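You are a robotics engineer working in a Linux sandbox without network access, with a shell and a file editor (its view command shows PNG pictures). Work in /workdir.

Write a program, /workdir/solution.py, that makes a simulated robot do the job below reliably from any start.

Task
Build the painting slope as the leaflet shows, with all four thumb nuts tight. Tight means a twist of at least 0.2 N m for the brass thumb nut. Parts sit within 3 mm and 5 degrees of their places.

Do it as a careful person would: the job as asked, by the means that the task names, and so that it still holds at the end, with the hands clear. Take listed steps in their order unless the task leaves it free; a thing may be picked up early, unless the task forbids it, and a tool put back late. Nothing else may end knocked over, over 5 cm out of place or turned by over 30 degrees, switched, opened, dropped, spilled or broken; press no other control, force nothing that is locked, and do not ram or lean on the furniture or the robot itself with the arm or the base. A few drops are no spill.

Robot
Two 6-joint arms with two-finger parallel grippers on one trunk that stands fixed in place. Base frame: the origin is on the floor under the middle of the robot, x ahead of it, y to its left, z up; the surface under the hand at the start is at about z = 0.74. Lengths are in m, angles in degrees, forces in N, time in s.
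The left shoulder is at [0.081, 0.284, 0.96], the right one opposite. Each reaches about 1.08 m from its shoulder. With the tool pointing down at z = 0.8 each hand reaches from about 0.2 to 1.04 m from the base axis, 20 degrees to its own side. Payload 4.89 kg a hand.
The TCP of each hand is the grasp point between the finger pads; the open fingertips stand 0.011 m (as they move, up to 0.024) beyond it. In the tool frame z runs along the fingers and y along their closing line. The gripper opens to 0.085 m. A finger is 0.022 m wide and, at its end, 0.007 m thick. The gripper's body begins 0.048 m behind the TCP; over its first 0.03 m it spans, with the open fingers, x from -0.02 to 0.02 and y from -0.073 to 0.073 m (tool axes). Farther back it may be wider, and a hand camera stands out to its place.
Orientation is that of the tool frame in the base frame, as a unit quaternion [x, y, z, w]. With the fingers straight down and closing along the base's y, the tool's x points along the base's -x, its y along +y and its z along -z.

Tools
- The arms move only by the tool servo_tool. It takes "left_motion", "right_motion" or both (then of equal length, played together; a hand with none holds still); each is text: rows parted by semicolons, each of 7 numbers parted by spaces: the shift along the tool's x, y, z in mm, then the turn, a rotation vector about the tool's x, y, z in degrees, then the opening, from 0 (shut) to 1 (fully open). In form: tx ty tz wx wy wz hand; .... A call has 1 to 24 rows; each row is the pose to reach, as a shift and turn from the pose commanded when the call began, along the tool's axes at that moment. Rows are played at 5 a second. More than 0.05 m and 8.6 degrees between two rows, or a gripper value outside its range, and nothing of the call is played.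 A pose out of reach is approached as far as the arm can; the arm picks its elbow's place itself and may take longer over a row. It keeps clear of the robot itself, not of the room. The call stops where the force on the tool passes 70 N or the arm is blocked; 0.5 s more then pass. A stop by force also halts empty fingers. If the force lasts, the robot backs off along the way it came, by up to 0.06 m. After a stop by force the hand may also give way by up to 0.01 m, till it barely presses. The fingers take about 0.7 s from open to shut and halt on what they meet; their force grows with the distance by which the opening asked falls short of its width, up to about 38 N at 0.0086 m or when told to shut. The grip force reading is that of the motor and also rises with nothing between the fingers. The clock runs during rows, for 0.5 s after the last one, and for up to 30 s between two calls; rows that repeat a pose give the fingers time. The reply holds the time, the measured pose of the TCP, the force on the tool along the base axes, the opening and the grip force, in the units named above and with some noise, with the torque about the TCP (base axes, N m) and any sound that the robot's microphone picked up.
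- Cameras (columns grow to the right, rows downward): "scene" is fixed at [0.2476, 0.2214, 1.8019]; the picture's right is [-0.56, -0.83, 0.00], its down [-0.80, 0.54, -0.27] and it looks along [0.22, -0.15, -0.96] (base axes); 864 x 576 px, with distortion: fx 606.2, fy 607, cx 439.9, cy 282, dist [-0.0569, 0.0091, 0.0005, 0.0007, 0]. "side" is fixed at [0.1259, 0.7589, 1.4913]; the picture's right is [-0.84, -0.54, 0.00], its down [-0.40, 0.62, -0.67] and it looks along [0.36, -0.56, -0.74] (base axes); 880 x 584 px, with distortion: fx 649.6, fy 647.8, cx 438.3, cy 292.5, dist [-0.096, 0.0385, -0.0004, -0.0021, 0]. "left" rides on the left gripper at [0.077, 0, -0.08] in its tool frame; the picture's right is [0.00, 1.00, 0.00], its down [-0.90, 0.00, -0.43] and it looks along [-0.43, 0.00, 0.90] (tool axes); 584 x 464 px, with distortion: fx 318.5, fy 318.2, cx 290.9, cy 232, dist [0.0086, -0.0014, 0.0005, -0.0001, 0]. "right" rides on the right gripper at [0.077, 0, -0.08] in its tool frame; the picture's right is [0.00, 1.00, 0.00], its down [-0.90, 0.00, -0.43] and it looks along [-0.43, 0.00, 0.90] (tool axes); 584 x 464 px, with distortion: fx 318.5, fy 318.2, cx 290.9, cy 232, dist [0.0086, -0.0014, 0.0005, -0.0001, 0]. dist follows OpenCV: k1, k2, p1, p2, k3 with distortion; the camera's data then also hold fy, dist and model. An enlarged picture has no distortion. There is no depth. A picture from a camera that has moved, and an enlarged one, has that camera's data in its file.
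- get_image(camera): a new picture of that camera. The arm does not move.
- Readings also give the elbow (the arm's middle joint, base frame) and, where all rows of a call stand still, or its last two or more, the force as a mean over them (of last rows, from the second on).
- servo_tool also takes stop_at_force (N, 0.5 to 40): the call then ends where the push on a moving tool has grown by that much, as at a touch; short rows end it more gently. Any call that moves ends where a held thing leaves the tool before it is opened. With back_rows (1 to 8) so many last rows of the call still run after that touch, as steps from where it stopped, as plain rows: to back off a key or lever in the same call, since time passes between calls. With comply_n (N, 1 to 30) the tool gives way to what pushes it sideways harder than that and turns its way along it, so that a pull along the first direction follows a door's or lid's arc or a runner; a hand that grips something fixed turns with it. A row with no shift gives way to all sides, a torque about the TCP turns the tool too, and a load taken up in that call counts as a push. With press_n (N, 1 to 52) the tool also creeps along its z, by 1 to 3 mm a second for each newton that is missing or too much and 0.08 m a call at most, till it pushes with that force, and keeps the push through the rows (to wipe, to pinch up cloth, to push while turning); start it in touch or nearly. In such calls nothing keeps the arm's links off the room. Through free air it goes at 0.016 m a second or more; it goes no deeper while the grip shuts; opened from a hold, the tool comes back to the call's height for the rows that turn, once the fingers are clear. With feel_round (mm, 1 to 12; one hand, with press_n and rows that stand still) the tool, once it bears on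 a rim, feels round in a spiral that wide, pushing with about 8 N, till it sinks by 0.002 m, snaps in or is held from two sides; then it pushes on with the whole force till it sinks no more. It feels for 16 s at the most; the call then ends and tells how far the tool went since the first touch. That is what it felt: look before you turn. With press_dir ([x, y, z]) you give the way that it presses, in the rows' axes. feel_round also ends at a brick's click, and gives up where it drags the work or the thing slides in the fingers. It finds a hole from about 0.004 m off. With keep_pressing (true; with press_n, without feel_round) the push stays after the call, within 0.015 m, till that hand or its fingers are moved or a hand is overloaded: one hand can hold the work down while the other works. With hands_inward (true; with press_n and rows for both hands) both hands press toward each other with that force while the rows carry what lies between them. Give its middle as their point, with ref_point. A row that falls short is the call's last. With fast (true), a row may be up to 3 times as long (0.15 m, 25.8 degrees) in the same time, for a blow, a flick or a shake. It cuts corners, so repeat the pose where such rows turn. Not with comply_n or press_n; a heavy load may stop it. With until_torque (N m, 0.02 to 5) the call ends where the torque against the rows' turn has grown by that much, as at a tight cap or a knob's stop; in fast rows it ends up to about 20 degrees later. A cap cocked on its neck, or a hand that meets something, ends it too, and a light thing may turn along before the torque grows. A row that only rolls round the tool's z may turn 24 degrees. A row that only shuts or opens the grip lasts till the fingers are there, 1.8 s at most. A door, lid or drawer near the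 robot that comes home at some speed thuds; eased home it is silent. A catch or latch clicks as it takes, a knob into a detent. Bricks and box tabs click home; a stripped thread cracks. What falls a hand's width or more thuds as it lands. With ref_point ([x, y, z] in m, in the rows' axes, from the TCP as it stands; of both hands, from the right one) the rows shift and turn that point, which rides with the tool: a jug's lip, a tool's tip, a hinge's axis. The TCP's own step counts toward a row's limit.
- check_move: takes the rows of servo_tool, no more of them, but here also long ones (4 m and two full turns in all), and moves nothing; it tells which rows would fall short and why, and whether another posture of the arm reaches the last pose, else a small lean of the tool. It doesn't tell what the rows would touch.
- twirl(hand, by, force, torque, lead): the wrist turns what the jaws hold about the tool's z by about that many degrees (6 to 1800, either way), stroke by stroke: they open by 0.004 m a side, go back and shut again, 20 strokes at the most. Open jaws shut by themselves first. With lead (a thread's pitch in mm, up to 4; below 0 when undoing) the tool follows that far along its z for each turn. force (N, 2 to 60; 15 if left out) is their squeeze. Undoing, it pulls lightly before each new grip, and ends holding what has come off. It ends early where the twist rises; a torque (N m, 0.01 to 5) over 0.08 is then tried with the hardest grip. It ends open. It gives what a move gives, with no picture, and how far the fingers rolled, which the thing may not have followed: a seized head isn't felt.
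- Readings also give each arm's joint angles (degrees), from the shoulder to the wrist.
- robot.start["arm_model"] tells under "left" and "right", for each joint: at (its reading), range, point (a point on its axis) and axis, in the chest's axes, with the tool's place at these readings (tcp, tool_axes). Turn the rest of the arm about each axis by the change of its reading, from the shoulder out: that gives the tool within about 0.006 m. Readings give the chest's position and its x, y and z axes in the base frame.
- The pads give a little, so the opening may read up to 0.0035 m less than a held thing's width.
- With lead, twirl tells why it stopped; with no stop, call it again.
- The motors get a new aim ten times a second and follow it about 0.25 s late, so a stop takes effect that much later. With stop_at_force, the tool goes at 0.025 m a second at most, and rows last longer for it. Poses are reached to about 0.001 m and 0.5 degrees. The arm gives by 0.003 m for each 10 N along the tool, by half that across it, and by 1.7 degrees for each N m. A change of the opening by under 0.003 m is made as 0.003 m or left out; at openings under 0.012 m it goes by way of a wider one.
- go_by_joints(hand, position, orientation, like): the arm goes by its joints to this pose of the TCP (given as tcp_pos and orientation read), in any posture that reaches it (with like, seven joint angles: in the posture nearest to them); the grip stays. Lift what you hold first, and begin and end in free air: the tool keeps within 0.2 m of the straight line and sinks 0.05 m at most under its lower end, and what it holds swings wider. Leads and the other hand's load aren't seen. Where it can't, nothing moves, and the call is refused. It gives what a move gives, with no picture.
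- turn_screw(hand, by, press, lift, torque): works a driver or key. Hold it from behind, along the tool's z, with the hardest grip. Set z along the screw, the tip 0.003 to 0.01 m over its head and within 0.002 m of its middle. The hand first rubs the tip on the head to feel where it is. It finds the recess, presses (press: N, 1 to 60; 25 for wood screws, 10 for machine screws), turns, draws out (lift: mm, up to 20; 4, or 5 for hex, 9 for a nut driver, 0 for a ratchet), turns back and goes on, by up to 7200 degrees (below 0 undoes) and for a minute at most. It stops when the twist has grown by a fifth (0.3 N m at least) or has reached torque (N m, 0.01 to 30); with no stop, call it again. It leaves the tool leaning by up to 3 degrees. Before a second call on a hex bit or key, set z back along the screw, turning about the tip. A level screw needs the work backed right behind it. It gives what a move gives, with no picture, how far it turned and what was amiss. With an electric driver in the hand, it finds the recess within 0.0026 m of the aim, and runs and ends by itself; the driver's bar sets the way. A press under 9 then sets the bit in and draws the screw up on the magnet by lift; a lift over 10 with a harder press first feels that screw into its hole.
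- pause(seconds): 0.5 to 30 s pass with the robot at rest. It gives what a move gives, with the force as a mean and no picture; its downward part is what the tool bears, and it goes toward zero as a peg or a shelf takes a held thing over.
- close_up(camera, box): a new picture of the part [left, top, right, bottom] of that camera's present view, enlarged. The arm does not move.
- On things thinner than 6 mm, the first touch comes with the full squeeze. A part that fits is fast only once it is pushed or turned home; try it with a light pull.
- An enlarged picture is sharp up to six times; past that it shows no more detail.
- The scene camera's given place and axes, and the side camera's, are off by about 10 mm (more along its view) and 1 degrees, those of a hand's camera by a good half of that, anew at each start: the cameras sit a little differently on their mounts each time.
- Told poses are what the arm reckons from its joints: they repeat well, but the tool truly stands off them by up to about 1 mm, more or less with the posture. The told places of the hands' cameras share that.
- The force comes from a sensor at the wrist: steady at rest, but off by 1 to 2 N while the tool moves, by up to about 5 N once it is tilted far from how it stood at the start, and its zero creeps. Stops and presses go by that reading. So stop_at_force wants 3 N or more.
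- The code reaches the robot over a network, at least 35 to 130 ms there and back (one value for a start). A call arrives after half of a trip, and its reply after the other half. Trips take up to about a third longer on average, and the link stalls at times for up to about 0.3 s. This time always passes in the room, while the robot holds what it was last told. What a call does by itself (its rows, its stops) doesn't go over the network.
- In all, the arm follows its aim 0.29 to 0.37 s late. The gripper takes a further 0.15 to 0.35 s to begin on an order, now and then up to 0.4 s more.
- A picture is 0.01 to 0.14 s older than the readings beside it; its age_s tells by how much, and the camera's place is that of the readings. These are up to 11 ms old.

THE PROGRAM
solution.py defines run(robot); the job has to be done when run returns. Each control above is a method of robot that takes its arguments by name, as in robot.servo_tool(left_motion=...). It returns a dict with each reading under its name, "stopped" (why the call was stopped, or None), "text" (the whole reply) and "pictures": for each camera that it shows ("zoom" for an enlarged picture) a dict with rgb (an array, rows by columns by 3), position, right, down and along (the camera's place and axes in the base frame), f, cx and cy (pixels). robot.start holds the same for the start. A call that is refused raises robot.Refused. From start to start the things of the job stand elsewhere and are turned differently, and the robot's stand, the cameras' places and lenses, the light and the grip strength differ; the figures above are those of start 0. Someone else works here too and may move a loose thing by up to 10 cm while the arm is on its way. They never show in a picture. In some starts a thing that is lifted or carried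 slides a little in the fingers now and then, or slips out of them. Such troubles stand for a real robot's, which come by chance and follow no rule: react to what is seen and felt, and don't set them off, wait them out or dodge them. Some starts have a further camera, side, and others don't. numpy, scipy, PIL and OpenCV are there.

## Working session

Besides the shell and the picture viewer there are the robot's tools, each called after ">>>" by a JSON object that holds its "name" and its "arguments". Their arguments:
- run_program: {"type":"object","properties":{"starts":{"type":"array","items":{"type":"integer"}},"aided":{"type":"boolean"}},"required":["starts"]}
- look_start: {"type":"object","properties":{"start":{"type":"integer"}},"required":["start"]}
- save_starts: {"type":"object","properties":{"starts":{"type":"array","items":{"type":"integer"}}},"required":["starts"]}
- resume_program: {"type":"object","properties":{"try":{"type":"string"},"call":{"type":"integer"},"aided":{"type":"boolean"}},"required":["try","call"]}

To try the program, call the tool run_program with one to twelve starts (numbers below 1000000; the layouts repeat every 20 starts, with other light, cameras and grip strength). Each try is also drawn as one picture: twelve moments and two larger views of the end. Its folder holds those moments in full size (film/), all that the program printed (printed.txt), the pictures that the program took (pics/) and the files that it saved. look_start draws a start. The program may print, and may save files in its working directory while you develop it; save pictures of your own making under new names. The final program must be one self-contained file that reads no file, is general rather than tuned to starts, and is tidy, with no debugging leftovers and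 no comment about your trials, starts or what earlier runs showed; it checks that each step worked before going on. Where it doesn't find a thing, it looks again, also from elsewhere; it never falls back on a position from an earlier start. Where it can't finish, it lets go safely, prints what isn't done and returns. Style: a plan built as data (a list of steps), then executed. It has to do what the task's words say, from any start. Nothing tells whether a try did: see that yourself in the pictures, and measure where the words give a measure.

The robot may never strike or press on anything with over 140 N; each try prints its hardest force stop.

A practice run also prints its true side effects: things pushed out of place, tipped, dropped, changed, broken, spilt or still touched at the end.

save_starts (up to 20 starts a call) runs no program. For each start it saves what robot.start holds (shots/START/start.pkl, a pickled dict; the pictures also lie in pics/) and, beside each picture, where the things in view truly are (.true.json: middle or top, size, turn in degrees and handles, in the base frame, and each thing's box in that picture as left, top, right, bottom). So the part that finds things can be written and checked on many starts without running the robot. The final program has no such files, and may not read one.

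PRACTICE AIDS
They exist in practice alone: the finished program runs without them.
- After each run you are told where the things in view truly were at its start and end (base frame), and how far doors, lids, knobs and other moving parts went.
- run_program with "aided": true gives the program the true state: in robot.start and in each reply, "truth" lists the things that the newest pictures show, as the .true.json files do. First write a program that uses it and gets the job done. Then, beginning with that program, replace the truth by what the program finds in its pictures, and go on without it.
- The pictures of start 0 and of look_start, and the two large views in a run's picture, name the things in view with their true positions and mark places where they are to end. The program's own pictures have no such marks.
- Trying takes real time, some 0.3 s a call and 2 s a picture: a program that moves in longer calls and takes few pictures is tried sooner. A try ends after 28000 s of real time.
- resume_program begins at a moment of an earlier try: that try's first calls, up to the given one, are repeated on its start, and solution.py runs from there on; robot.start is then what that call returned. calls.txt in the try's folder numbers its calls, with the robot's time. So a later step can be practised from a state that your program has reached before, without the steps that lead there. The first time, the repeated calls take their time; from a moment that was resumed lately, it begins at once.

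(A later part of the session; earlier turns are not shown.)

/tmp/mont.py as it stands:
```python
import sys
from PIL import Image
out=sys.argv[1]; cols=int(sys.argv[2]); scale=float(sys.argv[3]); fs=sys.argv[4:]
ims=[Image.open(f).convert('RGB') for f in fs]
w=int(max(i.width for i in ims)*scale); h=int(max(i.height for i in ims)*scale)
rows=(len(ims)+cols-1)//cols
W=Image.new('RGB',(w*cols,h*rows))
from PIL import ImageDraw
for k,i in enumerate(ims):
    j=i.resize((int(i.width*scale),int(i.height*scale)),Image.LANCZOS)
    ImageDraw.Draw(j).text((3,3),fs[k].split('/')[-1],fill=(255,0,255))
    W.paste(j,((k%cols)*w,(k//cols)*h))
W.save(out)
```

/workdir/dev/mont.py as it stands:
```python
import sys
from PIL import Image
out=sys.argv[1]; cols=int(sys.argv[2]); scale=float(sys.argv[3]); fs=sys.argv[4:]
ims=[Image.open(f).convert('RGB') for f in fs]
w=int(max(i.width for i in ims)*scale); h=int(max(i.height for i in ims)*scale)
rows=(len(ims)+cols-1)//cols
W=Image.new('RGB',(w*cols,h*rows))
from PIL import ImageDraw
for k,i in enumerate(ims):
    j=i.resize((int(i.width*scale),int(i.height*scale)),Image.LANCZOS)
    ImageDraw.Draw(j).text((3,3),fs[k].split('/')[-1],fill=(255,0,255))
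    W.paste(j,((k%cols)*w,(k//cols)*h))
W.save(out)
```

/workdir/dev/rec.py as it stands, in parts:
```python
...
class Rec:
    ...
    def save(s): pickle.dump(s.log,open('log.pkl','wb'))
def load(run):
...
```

```bash
cd /workdir; python3 -c "
import json,glob
d=json.load(open('shots/0/pics/000_scene.true.json'))
for t in d['things']: print(t)
" | cut -c1-300; python3 -c "
import json
for s in (5,15,18,12):
  d=json.load(open('shots/%d/pics/000_scene.true.json'%s))
  print(s)
  for t in d['things']: print('  ',{k:v for k,v in t.items() if k!='box'})
" | cut -c1-220; ls runs/*/pics | head -80
```

```text
{'name': 'slope base', 'centre': [0.565, 0.105, 0.758], 'size': [0.24, 0.21, 0.018], 'yaw': -90.0, 'tilt': 0, 'foot_top_z': [0.749, 0.767], 'box': [305, 192, 478, 355]}
{'name': 'sloping cheek', 'centre': [0.55, -0.07, 0.793], 'size': [0.014, 0.192, 0.088], 'yaw': -90.0, 'tilt': 0, 'foot_top_z': [0.749, 0.837], 'box': [442, 175, 508, 270]}
{'name': 'sloping cheek', 'centre': [0.55, -0.125, 0.793], 'size': [0.014, 0.192, 0.088], 'yaw': -90.0, 'tilt': 0, 'foot_top_z': [0.749, 0.837], 'box': [466, 159, 533, 255]}
{'name': 'notched tie bar', 'centre': [0.55, -0.175, 0.761], 'size': [0.23, 0.01, 0.024], 'yaw': 0.0, 'tilt': 0, 'foot_top_z': [0.749, 0.773], 'box': [483, 149, 560, 249]}
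{'name': 'beech slat', 'centre': [0.54, 0.268, 0.753], 'size': [0.23, 0.02, 0.009], 'yaw': 0.0, 'tilt': 0, 'foot_top_z': [0.749, 0.758], 'box': [285, 276, 360, 388]}
{'name': 'beech slat', 'centre': [0.54, 0.317, 0.753], 'size': [0.23, 0.02, 0.009], 'yaw': 0.0, 'tilt': 0, 'foot_top_z': [0.749, 0.758], 'box': [261, 291, 336, 404]}
{'name': 'beech slat', 'centre': [0.54, 0.366, 0.753], 'size': [0.23, 0.02, 0.009], 'yaw': 0.0, 'tilt': 0, 'foot_top_z': [0.749, 0.758], 'box': [238, 305, 312, 420]}
{'name': 'beech slat', 'centre': [0.54, 0.415, 0.753], 'size': [0.23, 0.02, 0.009], 'yaw': 0.0, 'tilt': 0, 'foot_top_z': [0.749, 0.758], 'box': [214, 320, 288, 436]}
{'name': 'beech slat', 'centre': [0.461, 0.486, 0.753], 'size': [0.23, 0.02, 0.009], 'yaw': 171.0, 'tilt': 0, 'foot_top_z': [0.749, 0.758], 'box': [209, 374, 265, 505]}
{'name': 'thick ledge', 'centre': [0.415, 0.105, 0.761], 'size': [0.23, 0.024, 0.024], 'yaw': -90.0, 'tilt': 0, 'foot_top_z': [0.749, 0.773], 'box': [377, 297, 494, 381]}
{'name': 'thin rail', 'centre': [0.322, 0.246, 0.751], 'size': [0.23, 0.024, 0.012], 'yaw': -92.0, 'tilt': 27, 'foot_top_z': [0.74, 0.762], 'box': [335, 387, 459, 472]}
{'name': 'brass thumb nut', 'centre': [0.4, -0.23, 0.756], 'size': [0.026, 0.026, 0.014], 'yaw': 90.0, 'tilt': 0, 'foot_top_z': [0.749, 0.763], 'box': [583, 239, 598, 254]}
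{'name': 'brass thumb nut', 'centre': [0.348, -0.138, 0.756], 'size': [0.026, 0.026, 0.014], 'yaw': -74.0, 'tilt': 0, 'foot_top_z': [0.749, 0.763], 'box': [561, 288, 576, 303]}
{'name': 'brass thumb nut', 'centre': [0.53, -0.23, 0.756], 'size': [0.026, 0.026, 0.014], 'yaw': 90.0, 'tilt': 0, 'foot_top_z': [0.749, 0.763], 'box': [542, 186, 556, 200]}
{'name': 'brass thumb nut', 'centre': [0.661, -0.214, 0.756], 'size': [0.026, 0.026, 0.014], 'yaw': -143.0, 'tilt': 0, 'foot_top_z': [0.749, 0.763], 'box': [496, 139, 509, 153]}
{'name': 'blue painting shirt', 'centre': [0.545, 0.65, 0.77], 'corners': [[0.432, 0.687, 0.746], [0.544, 0.55, 0.749], [0.638, 0.555, 0.755], [0.555, 0.756, 0.753]], 'top_z': 0.828, 'own_corners': [[0.622, 0.629, 0.742], [0.556, 0.679, 0.744], [0.557, 0.736, 0.741], [0.6, 0.561, 0.741]], 'lies_open
5
   {'name': 'slope base', 'centre': [0.665, 0.105, 0.758], 'size': [0.24, 0.21, 0.018], 'yaw': -90.0, 'tilt': 0, 'foot_top_z': [0.749, 0.767]}
   {'name': 'sloping cheek', 'centre': [0.65, -0.07, 0.793], 'size': [0.014, 0.192, 0.088], 'yaw': -90.0, 'tilt': 0, 'foot_top_z': [0.749, 0.837]}
   {'name': 'sloping cheek', 'centre': [0.65, -0.125, 0.793], 'size': [0.014, 0.192, 0.088], 'yaw': -90.0, 'tilt': 0, 'foot_top_z': [0.749, 0.837]}
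   {'name': 'notched tie bar', 'centre': [0.777, -0.274, 0.761], 'size': [0.23, 0.01, 0.024], 'yaw': 91.0, 'tilt': 4, 'foot_top_z': [0.74, 0.781]}
   {'name': 'beech slat', 'centre': [0.64, 0.268, 0.753], 'size': [0.23, 0.02, 0.009], 'yaw': 0.0, 'tilt': 0, 'foot_top_z': [0.749, 0.758]}
   {'name': 'beech slat', 'centre': [0.64, 0.317, 0.753], 'size': [0.23, 0.02, 0.009], 'yaw': 0.0, 'tilt': 0, 'foot_top_z': [0.749, 0.758]}
   {'name': 'beech slat', 'centre': [0.64, 0.366, 0.753], 'size': [0.23, 0.02, 0.009], 'yaw': 0.0, 'tilt': 0, 'foot_top_z': [0.749, 0.758]}
   {'name': 'beech slat', 'centre': [0.64, 0.415, 0.753], 'size': [0.23, 0.02, 0.009], 'yaw': 0.0, 'tilt': 0, 'foot_top_z': [0.749, 0.758]}
   {'name': 'beech slat', 'centre': [0.716, 0.493, 0.753], 'size': [0.23, 0.02, 0.009], 'yaw': 13.0, 'tilt': 14, 'foot_top_z': [0.74, 0.766]}
   {'name': 'thick ledge', 'centre': [0.515, 0.105, 0.761], 'size': [0.23, 0.024, 0.024], 'yaw': -90.0, 'tilt': 0, 'foot_top_z': [0.749, 0.773]}
   {'name': 'thin rail', 'centre': [0.462, 0.105, 0.755], 'size': [0.23, 0.024, 0.012], 'yaw': -90.0, 'tilt': 0, 'foot_top_z': [0.749, 0.761]}
   {'name': 'brass thumb nut', 'centre': [0.5, -0.23, 0.756], 'size': [0.026, 0.026, 0.014], 'yaw': 90.0, 'tilt': 0, 'foot_top_z': [0.749, 0.763]}
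   {'name': 'brass thumb nut', 'centre': [0.453, -0.113, 0.756], 'size': [0.026, 0.026, 0.014], 'yaw': -177.0, 'tilt': 0, 'foot_top_z': [0.749, 0.763]}
   {'name': 'brass thumb nut', 'centre': [0.601, -0.256, 0.756], 'size': [0.026, 0.026, 0.014], 'yaw': 178.0, 'tilt': 0, 'foot_top_z': [0.749, 0.763]}
   {'name': 'brass thumb nut', 'centre': [0.52, -0.132, 0.756], 'size': [0.026, 0.026, 0.014], 'yaw': 159.0, 'tilt': 0, 'foot_top_z': [0.749, 0.763]}
   {'name': 'blue painting shirt', 'centre': [0.645, 0.65, 0.77], 'corners': [[0.532, 0.687, 0.746], [0.644, 0.55, 0.749], [0.738, 0.555, 0.755], [0.655, 0.756, 0.753]], 'top_z': 0.828, 'own_corners': [[0.722, 0.629, 0.7
15
   {'name': 'slope base', 'centre': [0.621, 0.057, 0.758], 'size': [0.24, 0.21, 0.018], 'yaw': -90.0, 'tilt': 0, 'foot_top_z': [0.749, 0.767]}
   {'name': 'sloping cheek', 'centre': [0.607, -0.118, 0.793], 'size': [0.014, 0.192, 0.088], 'yaw': -90.0, 'tilt': 0, 'foot_top_z': [0.749, 0.837]}
   {'name': 'sloping cheek', 'centre': [0.607, -0.173, 0.793], 'size': [0.014, 0.192, 0.088], 'yaw': -90.0, 'tilt': 0, 'foot_top_z': [0.749, 0.837]}
   {'name': 'notched tie bar', 'centre': [0.372, -0.331, 0.745], 'size': [0.23, 0.01, 0.024], 'yaw': 95.0, 'tilt': 90, 'foot_top_z': [0.74, 0.75]}
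   {'name': 'beech slat', 'centre': [0.595, 0.22, 0.753], 'size': [0.23, 0.02, 0.009], 'yaw': 0.0, 'tilt': 0, 'foot_top_z': [0.749, 0.758]}
   {'name': 'beech slat', 'centre': [0.594, 0.269, 0.753], 'size': [0.23, 0.02, 0.009], 'yaw': 0.0, 'tilt': 0, 'foot_top_z': [0.749, 0.758]}
   {'name': 'beech slat', 'centre': [0.594, 0.318, 0.753], 'size': [0.23, 0.02, 0.009], 'yaw': 0.0, 'tilt': 0, 'foot_top_z': [0.749, 0.758]}
   {'name': 'beech slat', 'centre': [0.594, 0.367, 0.753], 'size': [0.23, 0.02, 0.009], 'yaw': 0.0, 'tilt': 0, 'foot_top_z': [0.749, 0.758]}
   {'name': 'beech slat', 'centre': [0.594, 0.416, 0.753], 'size': [0.23, 0.02, 0.009], 'yaw': 0.0, 'tilt': 0, 'foot_top_z': [0.749, 0.758]}
   {'name': 'thick ledge', 'centre': [0.471, 0.056, 0.761], 'size': [0.23, 0.024, 0.024], 'yaw': -90.0, 'tilt': 0, 'foot_top_z': [0.749, 0.773]}
   {'name': 'thin rail', 'centre': [0.418, 0.056, 0.755], 'size': [0.23, 0.024, 0.012], 'yaw': -90.0, 'tilt': 0, 'foot_top_z': [0.749, 0.761]}
   {'name': 'brass thumb nut', 'centre': [0.458, -0.279, 0.756], 'size': [0.026, 0.026, 0.014], 'yaw': 90.0, 'tilt': 0, 'foot_top_z': [0.749, 0.763]}
   {'name': 'brass thumb nut', 'centre': [0.522, -0.253, 0.756], 'size': [0.026, 0.026, 0.014], 'yaw': 136.0, 'tilt': 0, 'foot_top_z': [0.749, 0.763]}
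   {'name': 'brass thumb nut', 'centre': [0.588, -0.278, 0.756], 'size': [0.026, 0.026, 0.014], 'yaw': 90.0, 'tilt': 0, 'foot_top_z': [0.749, 0.763]}
   {'name': 'brass thumb nut', 'centre': [0.63, -0.212, 0.756], 'size': [0.026, 0.026, 0.014], 'yaw': -163.0, 'tilt': 0, 'foot_top_z': [0.749, 0.763]}
   {'name': 'grey drawing board', 'centre': [0.566, 0.062, 0.748], 'size': [0.76, 0.35, 0.017], 'yaw': -90.0, 'tilt': 0, 'foot_top_z': [0.74, 0.757]}
18
   {'name': 'slope base', 'centre': [0.665, -0.045, 0.758], 'size': [0.24, 0.21, 0.018], 'yaw': -90.0, 'tilt': 0, 'foot_top_z': [0.749, 0.767]}
   {'name': 'sloping cheek', 'centre': [0.65, -0.22, 0.793], 'size': [0.014, 0.192, 0.088], 'yaw': -90.0, 'tilt': 0, 'foot_top_z': [0.749, 0.837]}
   {'name': 'sloping cheek', 'centre': [0.65, -0.275, 0.793], 'size': [0.014, 0.192, 0.088], 'yaw': -90.0, 'tilt': 0, 'foot_top_z': [0.749, 0.837]}
   {'name': 'notched tie bar', 'centre': [0.65, -0.325, 0.761], 'size': [0.23, 0.01, 0.024], 'yaw': 0.0, 'tilt': 0, 'foot_top_z': [0.749, 0.773]}
   {'name': 'beech slat', 'centre': [0.64, 0.118, 0.753], 'size': [0.23, 0.02, 0.009], 'yaw': 0.0, 'tilt': 0, 'foot_top_z': [0.749, 0.758]}
   {'name': 'beech slat', 'centre': [0.64, 0.167, 0.753], 'size': [0.23, 0.02, 0.009], 'yaw': 0.0, 'tilt': 0, 'foot_top_z': [0.749, 0.758]}
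   {'name': 'beech slat', 'centre': [0.64, 0.216, 0.753], 'size': [0.23, 0.02, 0.009], 'yaw': 0.0, 'tilt': 0, 'foot_top_z': [0.749, 0.758]}
   {'name': 'beech slat', 'centre': [0.64, 0.265, 0.753], 'size': [0.23, 0.02, 0.009], 'yaw': 0.0, 'tilt': 0, 'foot_top_z': [0.749, 0.758]}
   {'name': 'beech slat', 'centre': [0.579, 0.33, 0.753], 'size': [0.23, 0.02, 0.009], 'yaw': -166.0, 'tilt': 0, 'foot_top_z': [0.749, 0.758]}
   {'name': 'thick ledge', 'centre': [0.515, -0.045, 0.761], 'size': [0.23, 0.024, 0.024], 'yaw': -90.0, 'tilt': 0, 'foot_top_z': [0.749, 0.773]}
   {'name': 'thin rail', 'centre': [0.455, 0.031, 0.755], 'size': [0.23, 0.024, 0.012], 'yaw': 99.0, 'tilt': 0, 'foot_top_z': [0.749, 0.761]}
   {'name': 'brass thumb nut', 'centre': [0.5, -0.38, 0.756], 'size': [0.026, 0.026, 0.014], 'yaw': 90.0, 'tilt': 0, 'foot_top_z': [0.749, 0.763]}
   {'name': 'brass thumb nut', 'centre': [0.425, -0.237, 0.75], 'size': [0.026, 0.026, 0.014], 'yaw': -83.0, 'tilt': 26, 'foot_top_z': [0.736, 0.763]}
   {'name': 'brass thumb nut', 'centre': [0.63, -0.38, 0.756], 'size': [0.026, 0.026, 0.014], 'yaw': 90.0, 'tilt': 0, 'foot_top_z': [0.749, 0.763]}
   {'name': 'brass thumb nut', 'centre': [0.647, -0.43, 0.753], 'size': [0.026, 0.026, 0.014], 'yaw': 174.0, 'tilt': 90, 'foot_top_z': [0.738, 0.769]}
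   {'name': 'grey drawing board', 'centre': [0.61, -0.04, 0.748], 'size': [0.76, 0.35, 0.017], 'yaw': -90.0, 'tilt': 0, 'foot_top_z': [0.74, 0.757]}
12
   {'name': 'slope base', 'centre': [0.649, 0.025, 0.757], 'size': [0.24, 0.21, 0.018], 'yaw': -5.0, 'tilt': 1, 'foot_top_z': [0.746, 0.768]}
   {'name': 'sloping cheek', 'centre': [0.599, -0.175, 0.793], 'size': [0.014, 0.192, 0.088], 'yaw': -89.0, 'tilt': 0, 'foot_top_z': [0.749, 0.837]}
   {'name': 'sloping cheek', 'centre': [0.6, -0.23, 0.793], 'size': [0.014, 0.192, 0.088], 'yaw': -89.0, 'tilt': 0, 'foot_top_z': [0.749, 0.837]}
   {'name': 'notched tie bar', 'centre': [0.601, -0.28, 0.761], 'size': [0.23, 0.01, 0.024], 'yaw': 1.0, 'tilt': 0, 'foot_top_z': [0.749, 0.773]}
   {'name': 'beech slat', 'centre': [0.586, 0.162, 0.753], 'size': [0.23, 0.02, 0.009], 'yaw': 1.0, 'tilt': 0, 'foot_top_z': [0.749, 0.758]}
   {'name': 'beech slat', 'centre': [0.586, 0.211, 0.753], 'size': [0.23, 0.02, 0.009], 'yaw': 1.0, 'tilt': 0, 'foot_top_z': [0.749, 0.758]}
   {'name': 'beech slat', 'centre': [0.585, 0.26, 0.753], 'size': [0.23, 0.02, 0.009], 'yaw': 1.0, 'tilt': 0, 'foot_top_z': [0.749, 0.758]}
   {'name': 'beech slat', 'centre': [0.585, 0.309, 0.753], 'size': [0.23, 0.02, 0.009], 'yaw': 1.0, 'tilt': 0, 'foot_top_z': [0.749, 0.758]}
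   {'name': 'beech slat', 'centre': [0.584, 0.358, 0.753], 'size': [0.23, 0.02, 0.009], 'yaw': 1.0, 'tilt': 0, 'foot_top_z': [0.749, 0.758]}
   {'name': 'thick ledge', 'centre': [0.463, -0.002, 0.761], 'size': [0.23, 0.024, 0.024], 'yaw': -89.0, 'tilt': 0, 'foot_top_z': [0.749, 0.773]}
   {'name': 'thin rail', 'centre': [0.41, -0.002, 0.755], 'size': [0.23, 0.024, 0.012], 'yaw': -89.0, 'tilt': 0, 'foot_top_z': [0.749, 0.761]}
   {'name': 'brass thumb nut', 'centre': [0.451, -0.337, 0.756], 'size': [0.026, 0.026, 0.014], 'yaw': 91.0, 'tilt': 0, 'foot_top_z': [0.749, 0.763]}
   {'name': 'brass thumb nut', 'centre': [0.656, -0.336, 0.756], 'size': [0.026, 0.026, 0.014], 'yaw': 95.0, 'tilt': 0, 'foot_top_z': [0.749, 0.763]}
   {'name': 'brass thumb nut', 'centre': [0.581, -0.336, 0.756], 'size': [0.026, 0.026, 0.014], 'yaw': 91.0, 'tilt': 0, 'foot_top_z': [0.749, 0.763]}
   {'name': 'brass thumb nut', 'centre': [0.389, -0.302, 0.756], 'size': [0.026, 0.026, 0.014], 'yaw': -13.0, 'tilt': 0, 'foot_top_z': [0.749, 0.763]}
   {'name': 'grey drawing board', 'centre': [0.558, 0.004, 0.748], 'size': [0.76, 0.35, 0.017], 'yaw': -89.0, 'tilt': 0, 'foot_top_z': [0.74, 0.757]}
runs/002_start0/pics:
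000_left.json
000_left.png
000_right.json
000_right.png
000_scene.json
000_scene.png
000_side.json
000_side.png
001_zoom.json
001_zoom.png
002_zoom.json
002_zoom.png
003_zoom.json
003_zoom.png
004_zoom.json
004_zoom.png
005_zoom.json
005_zoom.png
006_zoom.json
006_zoom.png
007_zoom.json
007_zoom.png
008_right.json
008_right.png

runs/003_start0/pics:
000_left.json
000_left.png
000_right.json
000_right.png
000_scene.json
000_scene.png
000_side.json
000_side.png
003_right.json
003_right.png
006_right.json
006_right.png
008_right.json
008_right.png
011_right.json
011_right.png
013_right.json
013_right.png
016_right.json
016_right.png
018_right.json
018_right.png
022_right.json
022_right.png
023_zoom.json
023_zoom.png
025_right.json
025_right.png
026_zoom.json
026_zoom.png
028_right.json
028_right.png
029_zoom.json
029_zoom.png
032_right.json
032_right.png
033_zoom.json
033_zoom.png
035_right.json
035_right.png
036_zoom.json
036_zoom.png
042_right.json
042_right.png
043_zoom.json
043_zoom.png
044_zoom.json
044_zoom.png
045_zoom.json
045_zoom.png
046_zoom.json
046_zoom.png
050_right.json
```

```bash
cd /workdir; python3 - <<'E'
from PIL import Image, ImageDraw
W=Image.new('RGB',(5*400,4*330))
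for s in range(20):
    im=Image.open('shots/%d/pics/000_scene.png'%s).convert('RGB')
    import json
    d=json.load(open('shots/%d/pics/000_scene.true.json'%s))
    b=[t['box'] for t in d['things'] if any(k in t['name'] for k in('slat','nut','rail','ledge','base','cheek','tie'))]
    x0=min(a[0] for a in b);y0=min(a[1] for a in b);x1=max(a[2] for a in b);y1=max(a[3] for a in b)
    cx,cy=(x0+x1)/2,(y0+y1)/2; h=max((x1-x0)/400,(y1-y0)/330)*1.05
    c=im.crop((cx-200*h,cy-165*h,cx+200*h,cy+165*h)).resize((400,330),Image.LANCZOS)
    ImageDraw.Draw(c).text((3,3),str(s),fill=(255,0,255))
    W.paste(c,((s%5)*400,(s//5)*330))
W.save('/tmp/lay.png')
E
```

```text
Traceback (most recent call last):
  File "<stdin>", line 7, in <module>
KeyError: 'box'
```

```bash
cd /workdir; python3 - <<'E'
from PIL import Image, ImageDraw
W=Image.new('RGB',(5*400,4*330))
for s in range(20):
    im=Image.open('shots/%d/pics/000_scene.png'%s).convert('RGB')
    import json
    d=json.load(open('shots/%d/pics/000_scene.true.json'%s))
    b=[t['box'] for t in d['things'] if 'box' in t and any(k in t['name'] for k in('slat','nut','rail','ledge','base','cheek','tie'))]
    x0=min(a[0] for a in b);y0=min(a[1] for a in b);x1=max(a[2] for a in b);y1=max(a[3] for a in b)
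    cx,cy=(x0+x1)/2,(y0+y1)/2; h=max((x1-x0)/400,(y1-y0)/330)*1.05
    c=im.crop((cx-200*h,cy-165*h,cx+200*h,cy+165*h)).resize((400,330),Image.LANCZOS)
    ImageDraw.Draw(c).text((3,3),str(s),fill=(255,0,255))
    W.paste(c,((s%5)*400,(s//5)*330))
W.save('/tmp/lay.png')
E
python3 dev/mont.py /tmp/leaf.png 3 0.7 runs/002_start0/pics/00[1-6]_zoom.png
```

```text
(no output)
```

View /tmp/lay.png

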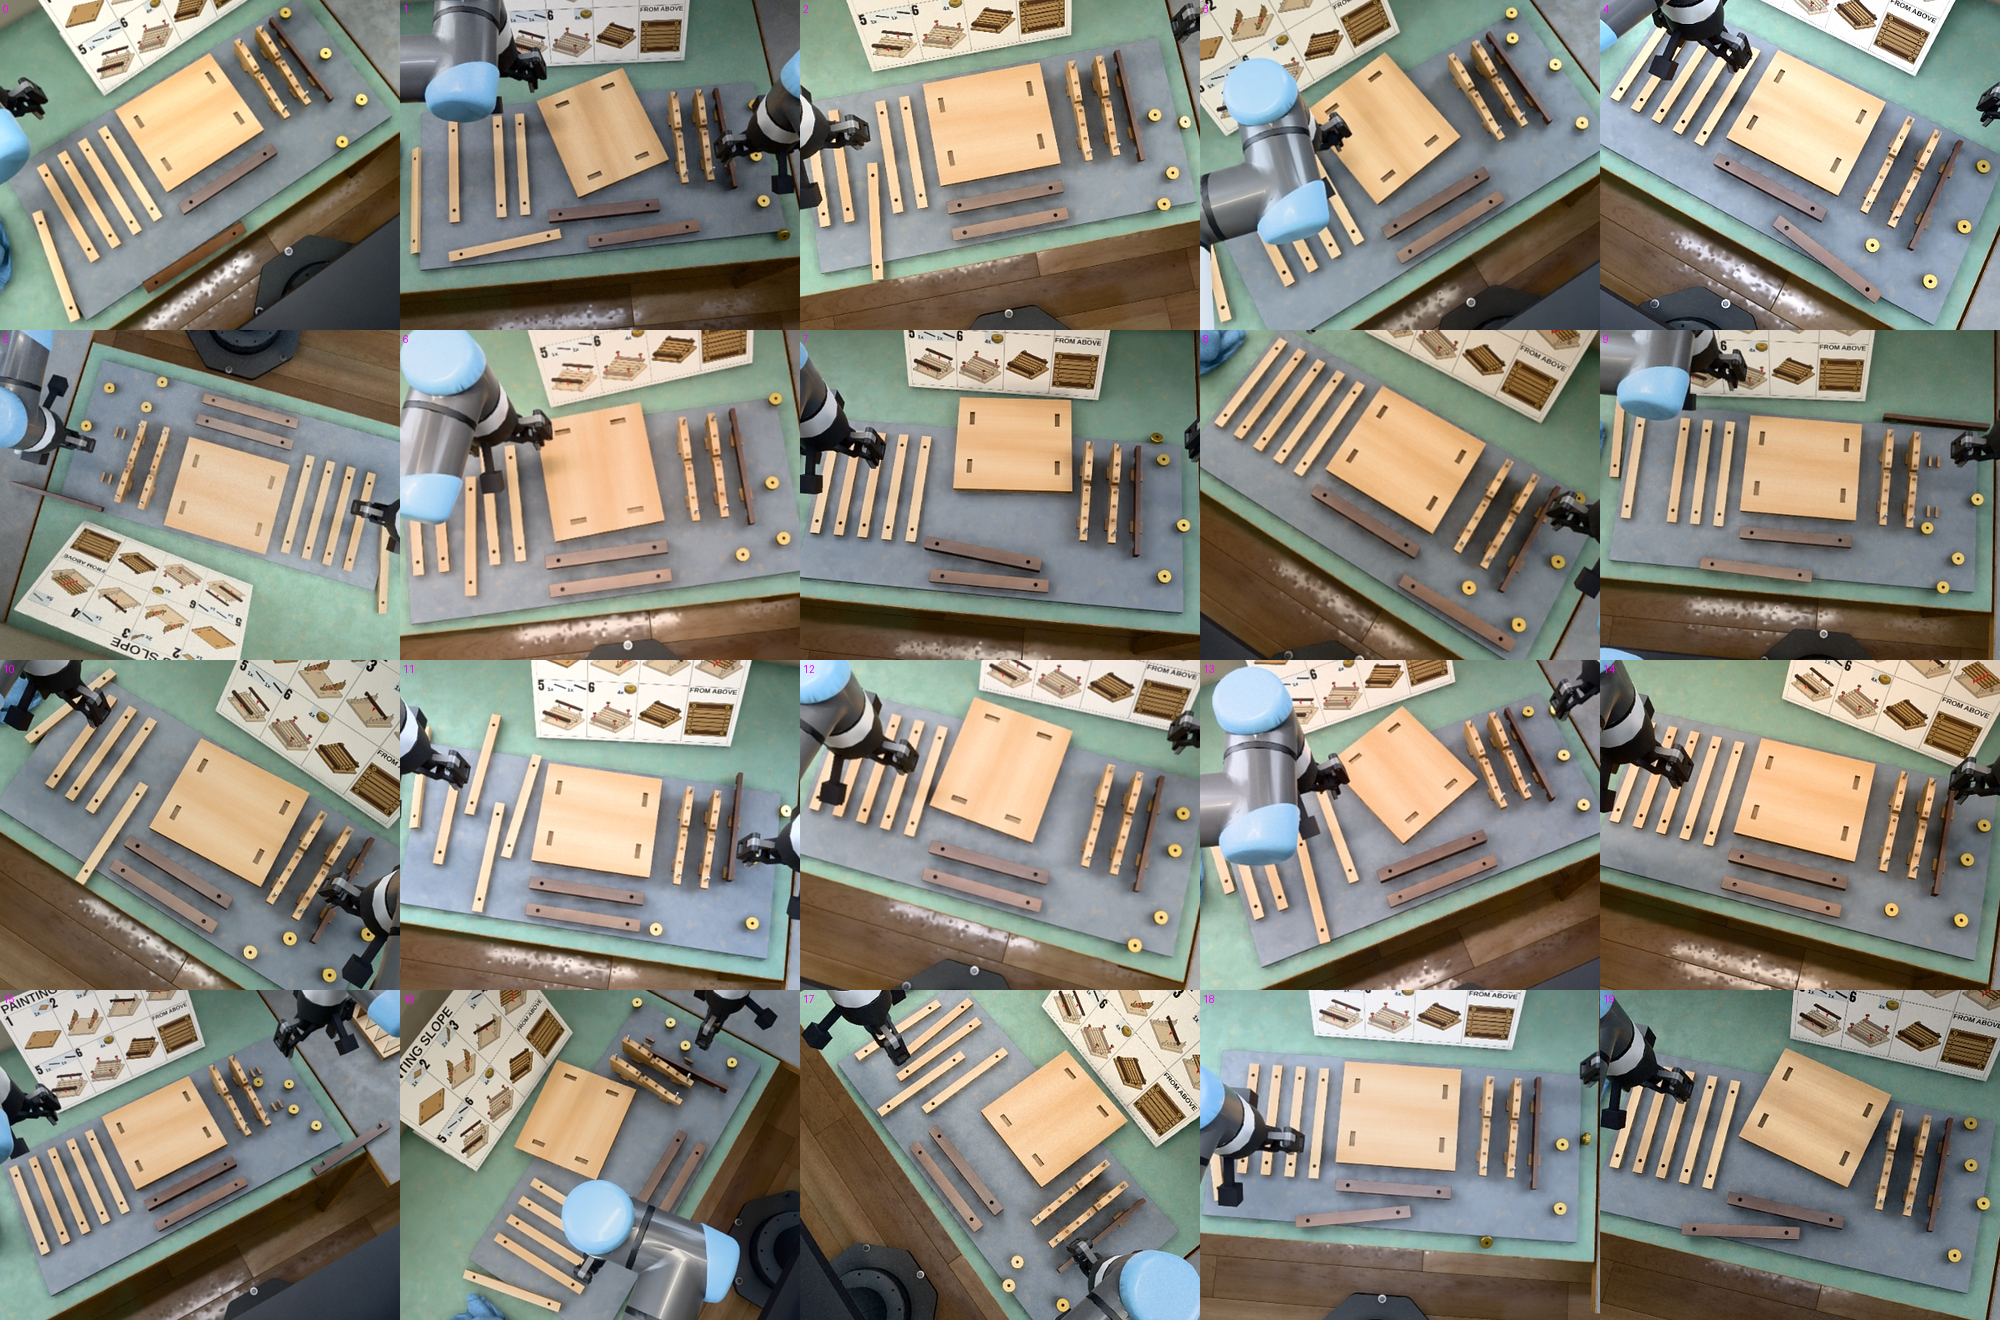

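View /tmp/leaf.png

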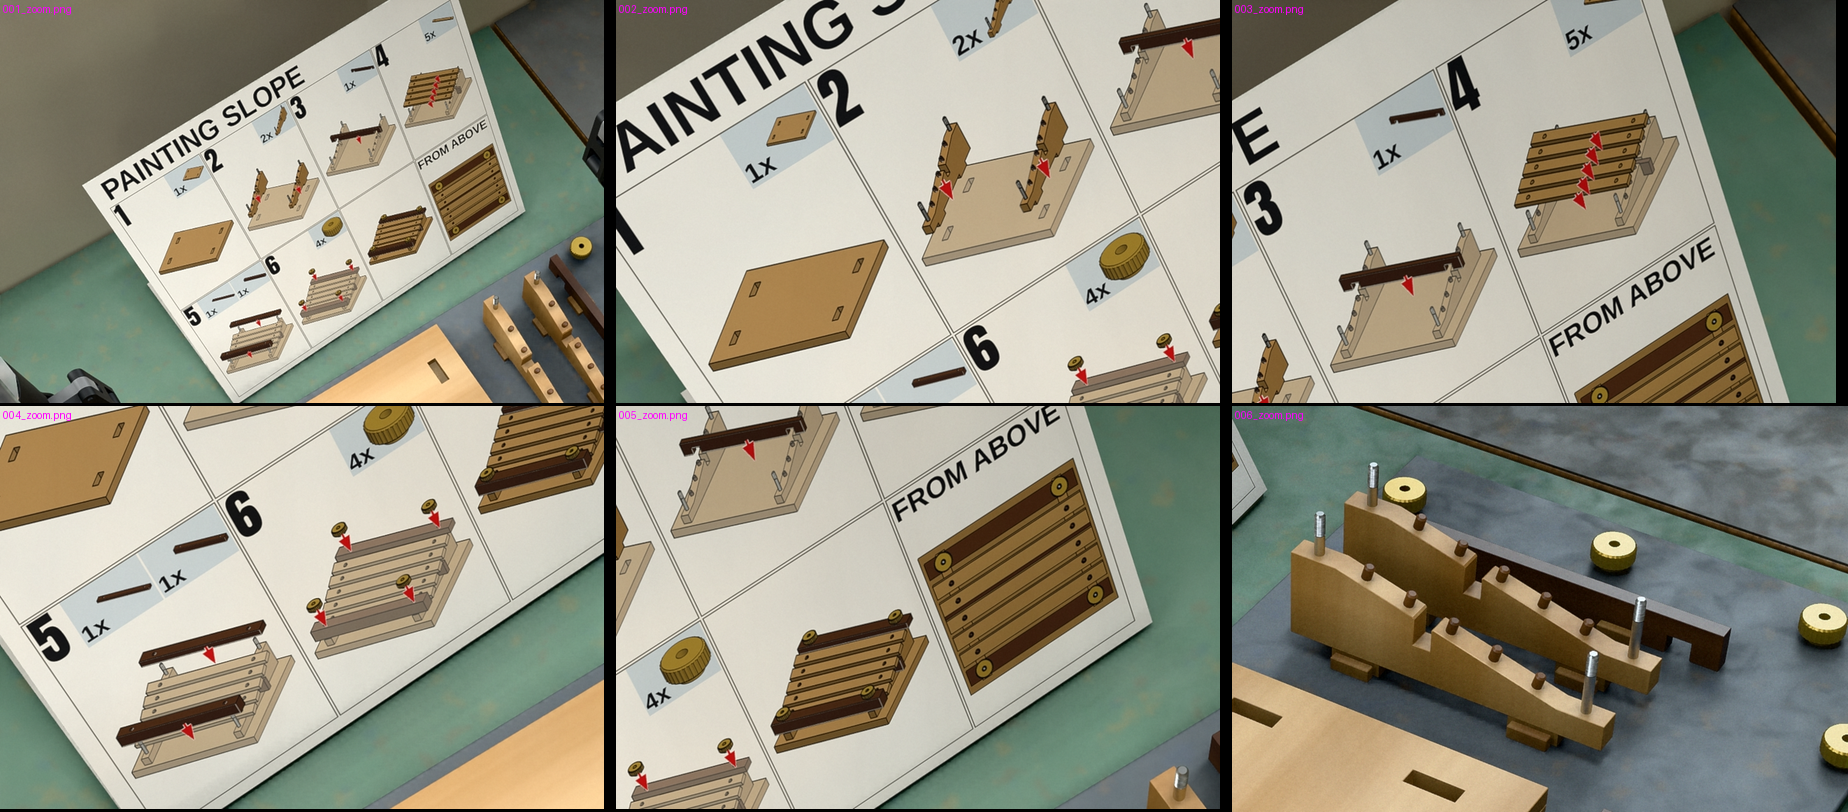

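```bash
cd /workdir; python3 - <<'E'
import json,glob
for s in range(20):
    T={}
    for f in glob.glob('shots/%d/pics/*.true.json'%s):
        for t in json.load(open(f))['things']: T[t['name']]=t
    if s==0: print(list(T))
    o=[]
    for k,t in T.items():
        if any(a in k for a in('leaflet','board','base','card')): o.append('%s %s y%s t%s'%(k[-7:],t['centre'],t.get('yaw'),t.get('tilt')))
    print(s,sorted(o))
E
cat runs/006_start0/calls.txt | head -8; head -5 runs/006_start0/calls.log; python3 dev/mont.py /tmp/g.png 2 1 start0/pics/000_side.png runs/002_start0/pics/007_zoom.png
```

```text
['slope base', 'sloping cheek', 'notched tie bar', 'beech slat', 'thick ledge', 'thin rail', 'brass thumb nut', 'blue painting shirt']
0 ['pe base [0.565, 0.105, 0.758] y-90.0 t0']
1 ['g board [0.621, 0.114, 0.748] y-89.0 t0', 'pe base [0.706, 0.096, 0.758] y18.0 t0']
2 ['pe base [0.665, -0.045, 0.758] y-90.0 t0']
3 ['g board [0.51, 0.01, 0.748] y-90.0 t0', 'pe base [0.604, 0.018, 0.758] y9.0 t0']
4 ['g board [0.56, -0.04, 0.748] y-90.0 t0', 'pe base [0.615, -0.045, 0.758] y-90.0 t0']
5 ['pe base [0.665, 0.105, 0.758] y-90.0 t0']
6 ['g board [0.502, 0.006, 0.748] y-88.0 t0', 'pe base [0.571, -0.002, 0.758] y-175.0 t0']
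7 ['g board [0.61, 0.01, 0.748] y-90.0 t0', 'pe base [0.752, -0.018, 0.757] y93.0 t1']
8 ['g board [0.56, 0.11, 0.748] y-90.0 t0', 'pe base [0.615, 0.105, 0.758] y-90.0 t0']
9 ['leaflet [0.819, 0.194, 0.873] y-87.0 t0', 'pe base [0.565, 0.105, 0.758] y-90.0 t0']
10 ['g board [0.66, 0.11, 0.748] y-90.0 t0', 'pe base [0.72, 0.084, 0.758] y93.0 t0']
11 ['g board [0.66, 0.11, 0.748] y-90.0 t0', 'pe base [0.715, 0.105, 0.758] y-90.0 t0']
12 ['g board [0.558, 0.004, 0.748] y-89.0 t0', 'pe base [0.649, 0.025, 0.757] y-5.0 t1']
13 ['g board [0.56, -0.04, 0.748] y-90.0 t0', 'pe base [0.659, -0.057, 0.758] y20.0 t0']
14 ['g board [0.605, 0.104, 0.748] y-90.0 t0', 'pe base [0.66, 0.1, 0.758] y-90.0 t0']
15 ['g board [0.566, 0.062, 0.748] y-90.0 t0', 'pe base [0.621, 0.057, 0.758] y-90.0 t0']
16 ['g board [0.61, 0.16, 0.748] y-90.0 t0', 'pe base [0.749, 0.138, 0.757] y-82.0 t1']
17 ['g board [0.602, 0.064, 0.748] y-88.0 t0', 'pe base [0.731, 0.036, 0.757] y1.0 t1']
18 ['g board [0.61, -0.04, 0.748] y-90.0 t0', 'pe base [0.665, -0.045, 0.758] y-90.0 t0']
19 ['g board [0.616, 0.117, 0.748] y-90.0 t0', 'pe base [0.721, 0.098, 0.758] y77.0 t0']
1 3.5 s servo_tool
2 6.5 s servo_tool
3 6.5 s get_image
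4 8.4 s servo_tool
5 8.4 s get_image
6 10.8 s servo_tool
7 10.8 s get_image
8 14.3 s servo_tool
1 2s(1.5) servo_tool ['left'] {} p[349.3, 749.7, 1050.3] F[-0.6, -0.1, 0.3] T[0.04, -0.09, 0.0] g85.3 
2 3s(1.1) servo_tool ['right'] {} p[568.8, 105.4, 935.2] F[-0.9, -1.1, -0.7] T[0.19, -0.1, -0.04] g85.3 
3 4s(1.2) get_image [] {'camera': 'right'} 
4 5s(0.9) servo_tool ['right'] {} p[506.4, 215.2, 964.1] F[-0.4, 0.1, -0.6] T[0.01, -0.05, 0.0] g85.3 
5 5s(0.7) get_image [] {'camera': 'right'} 
```

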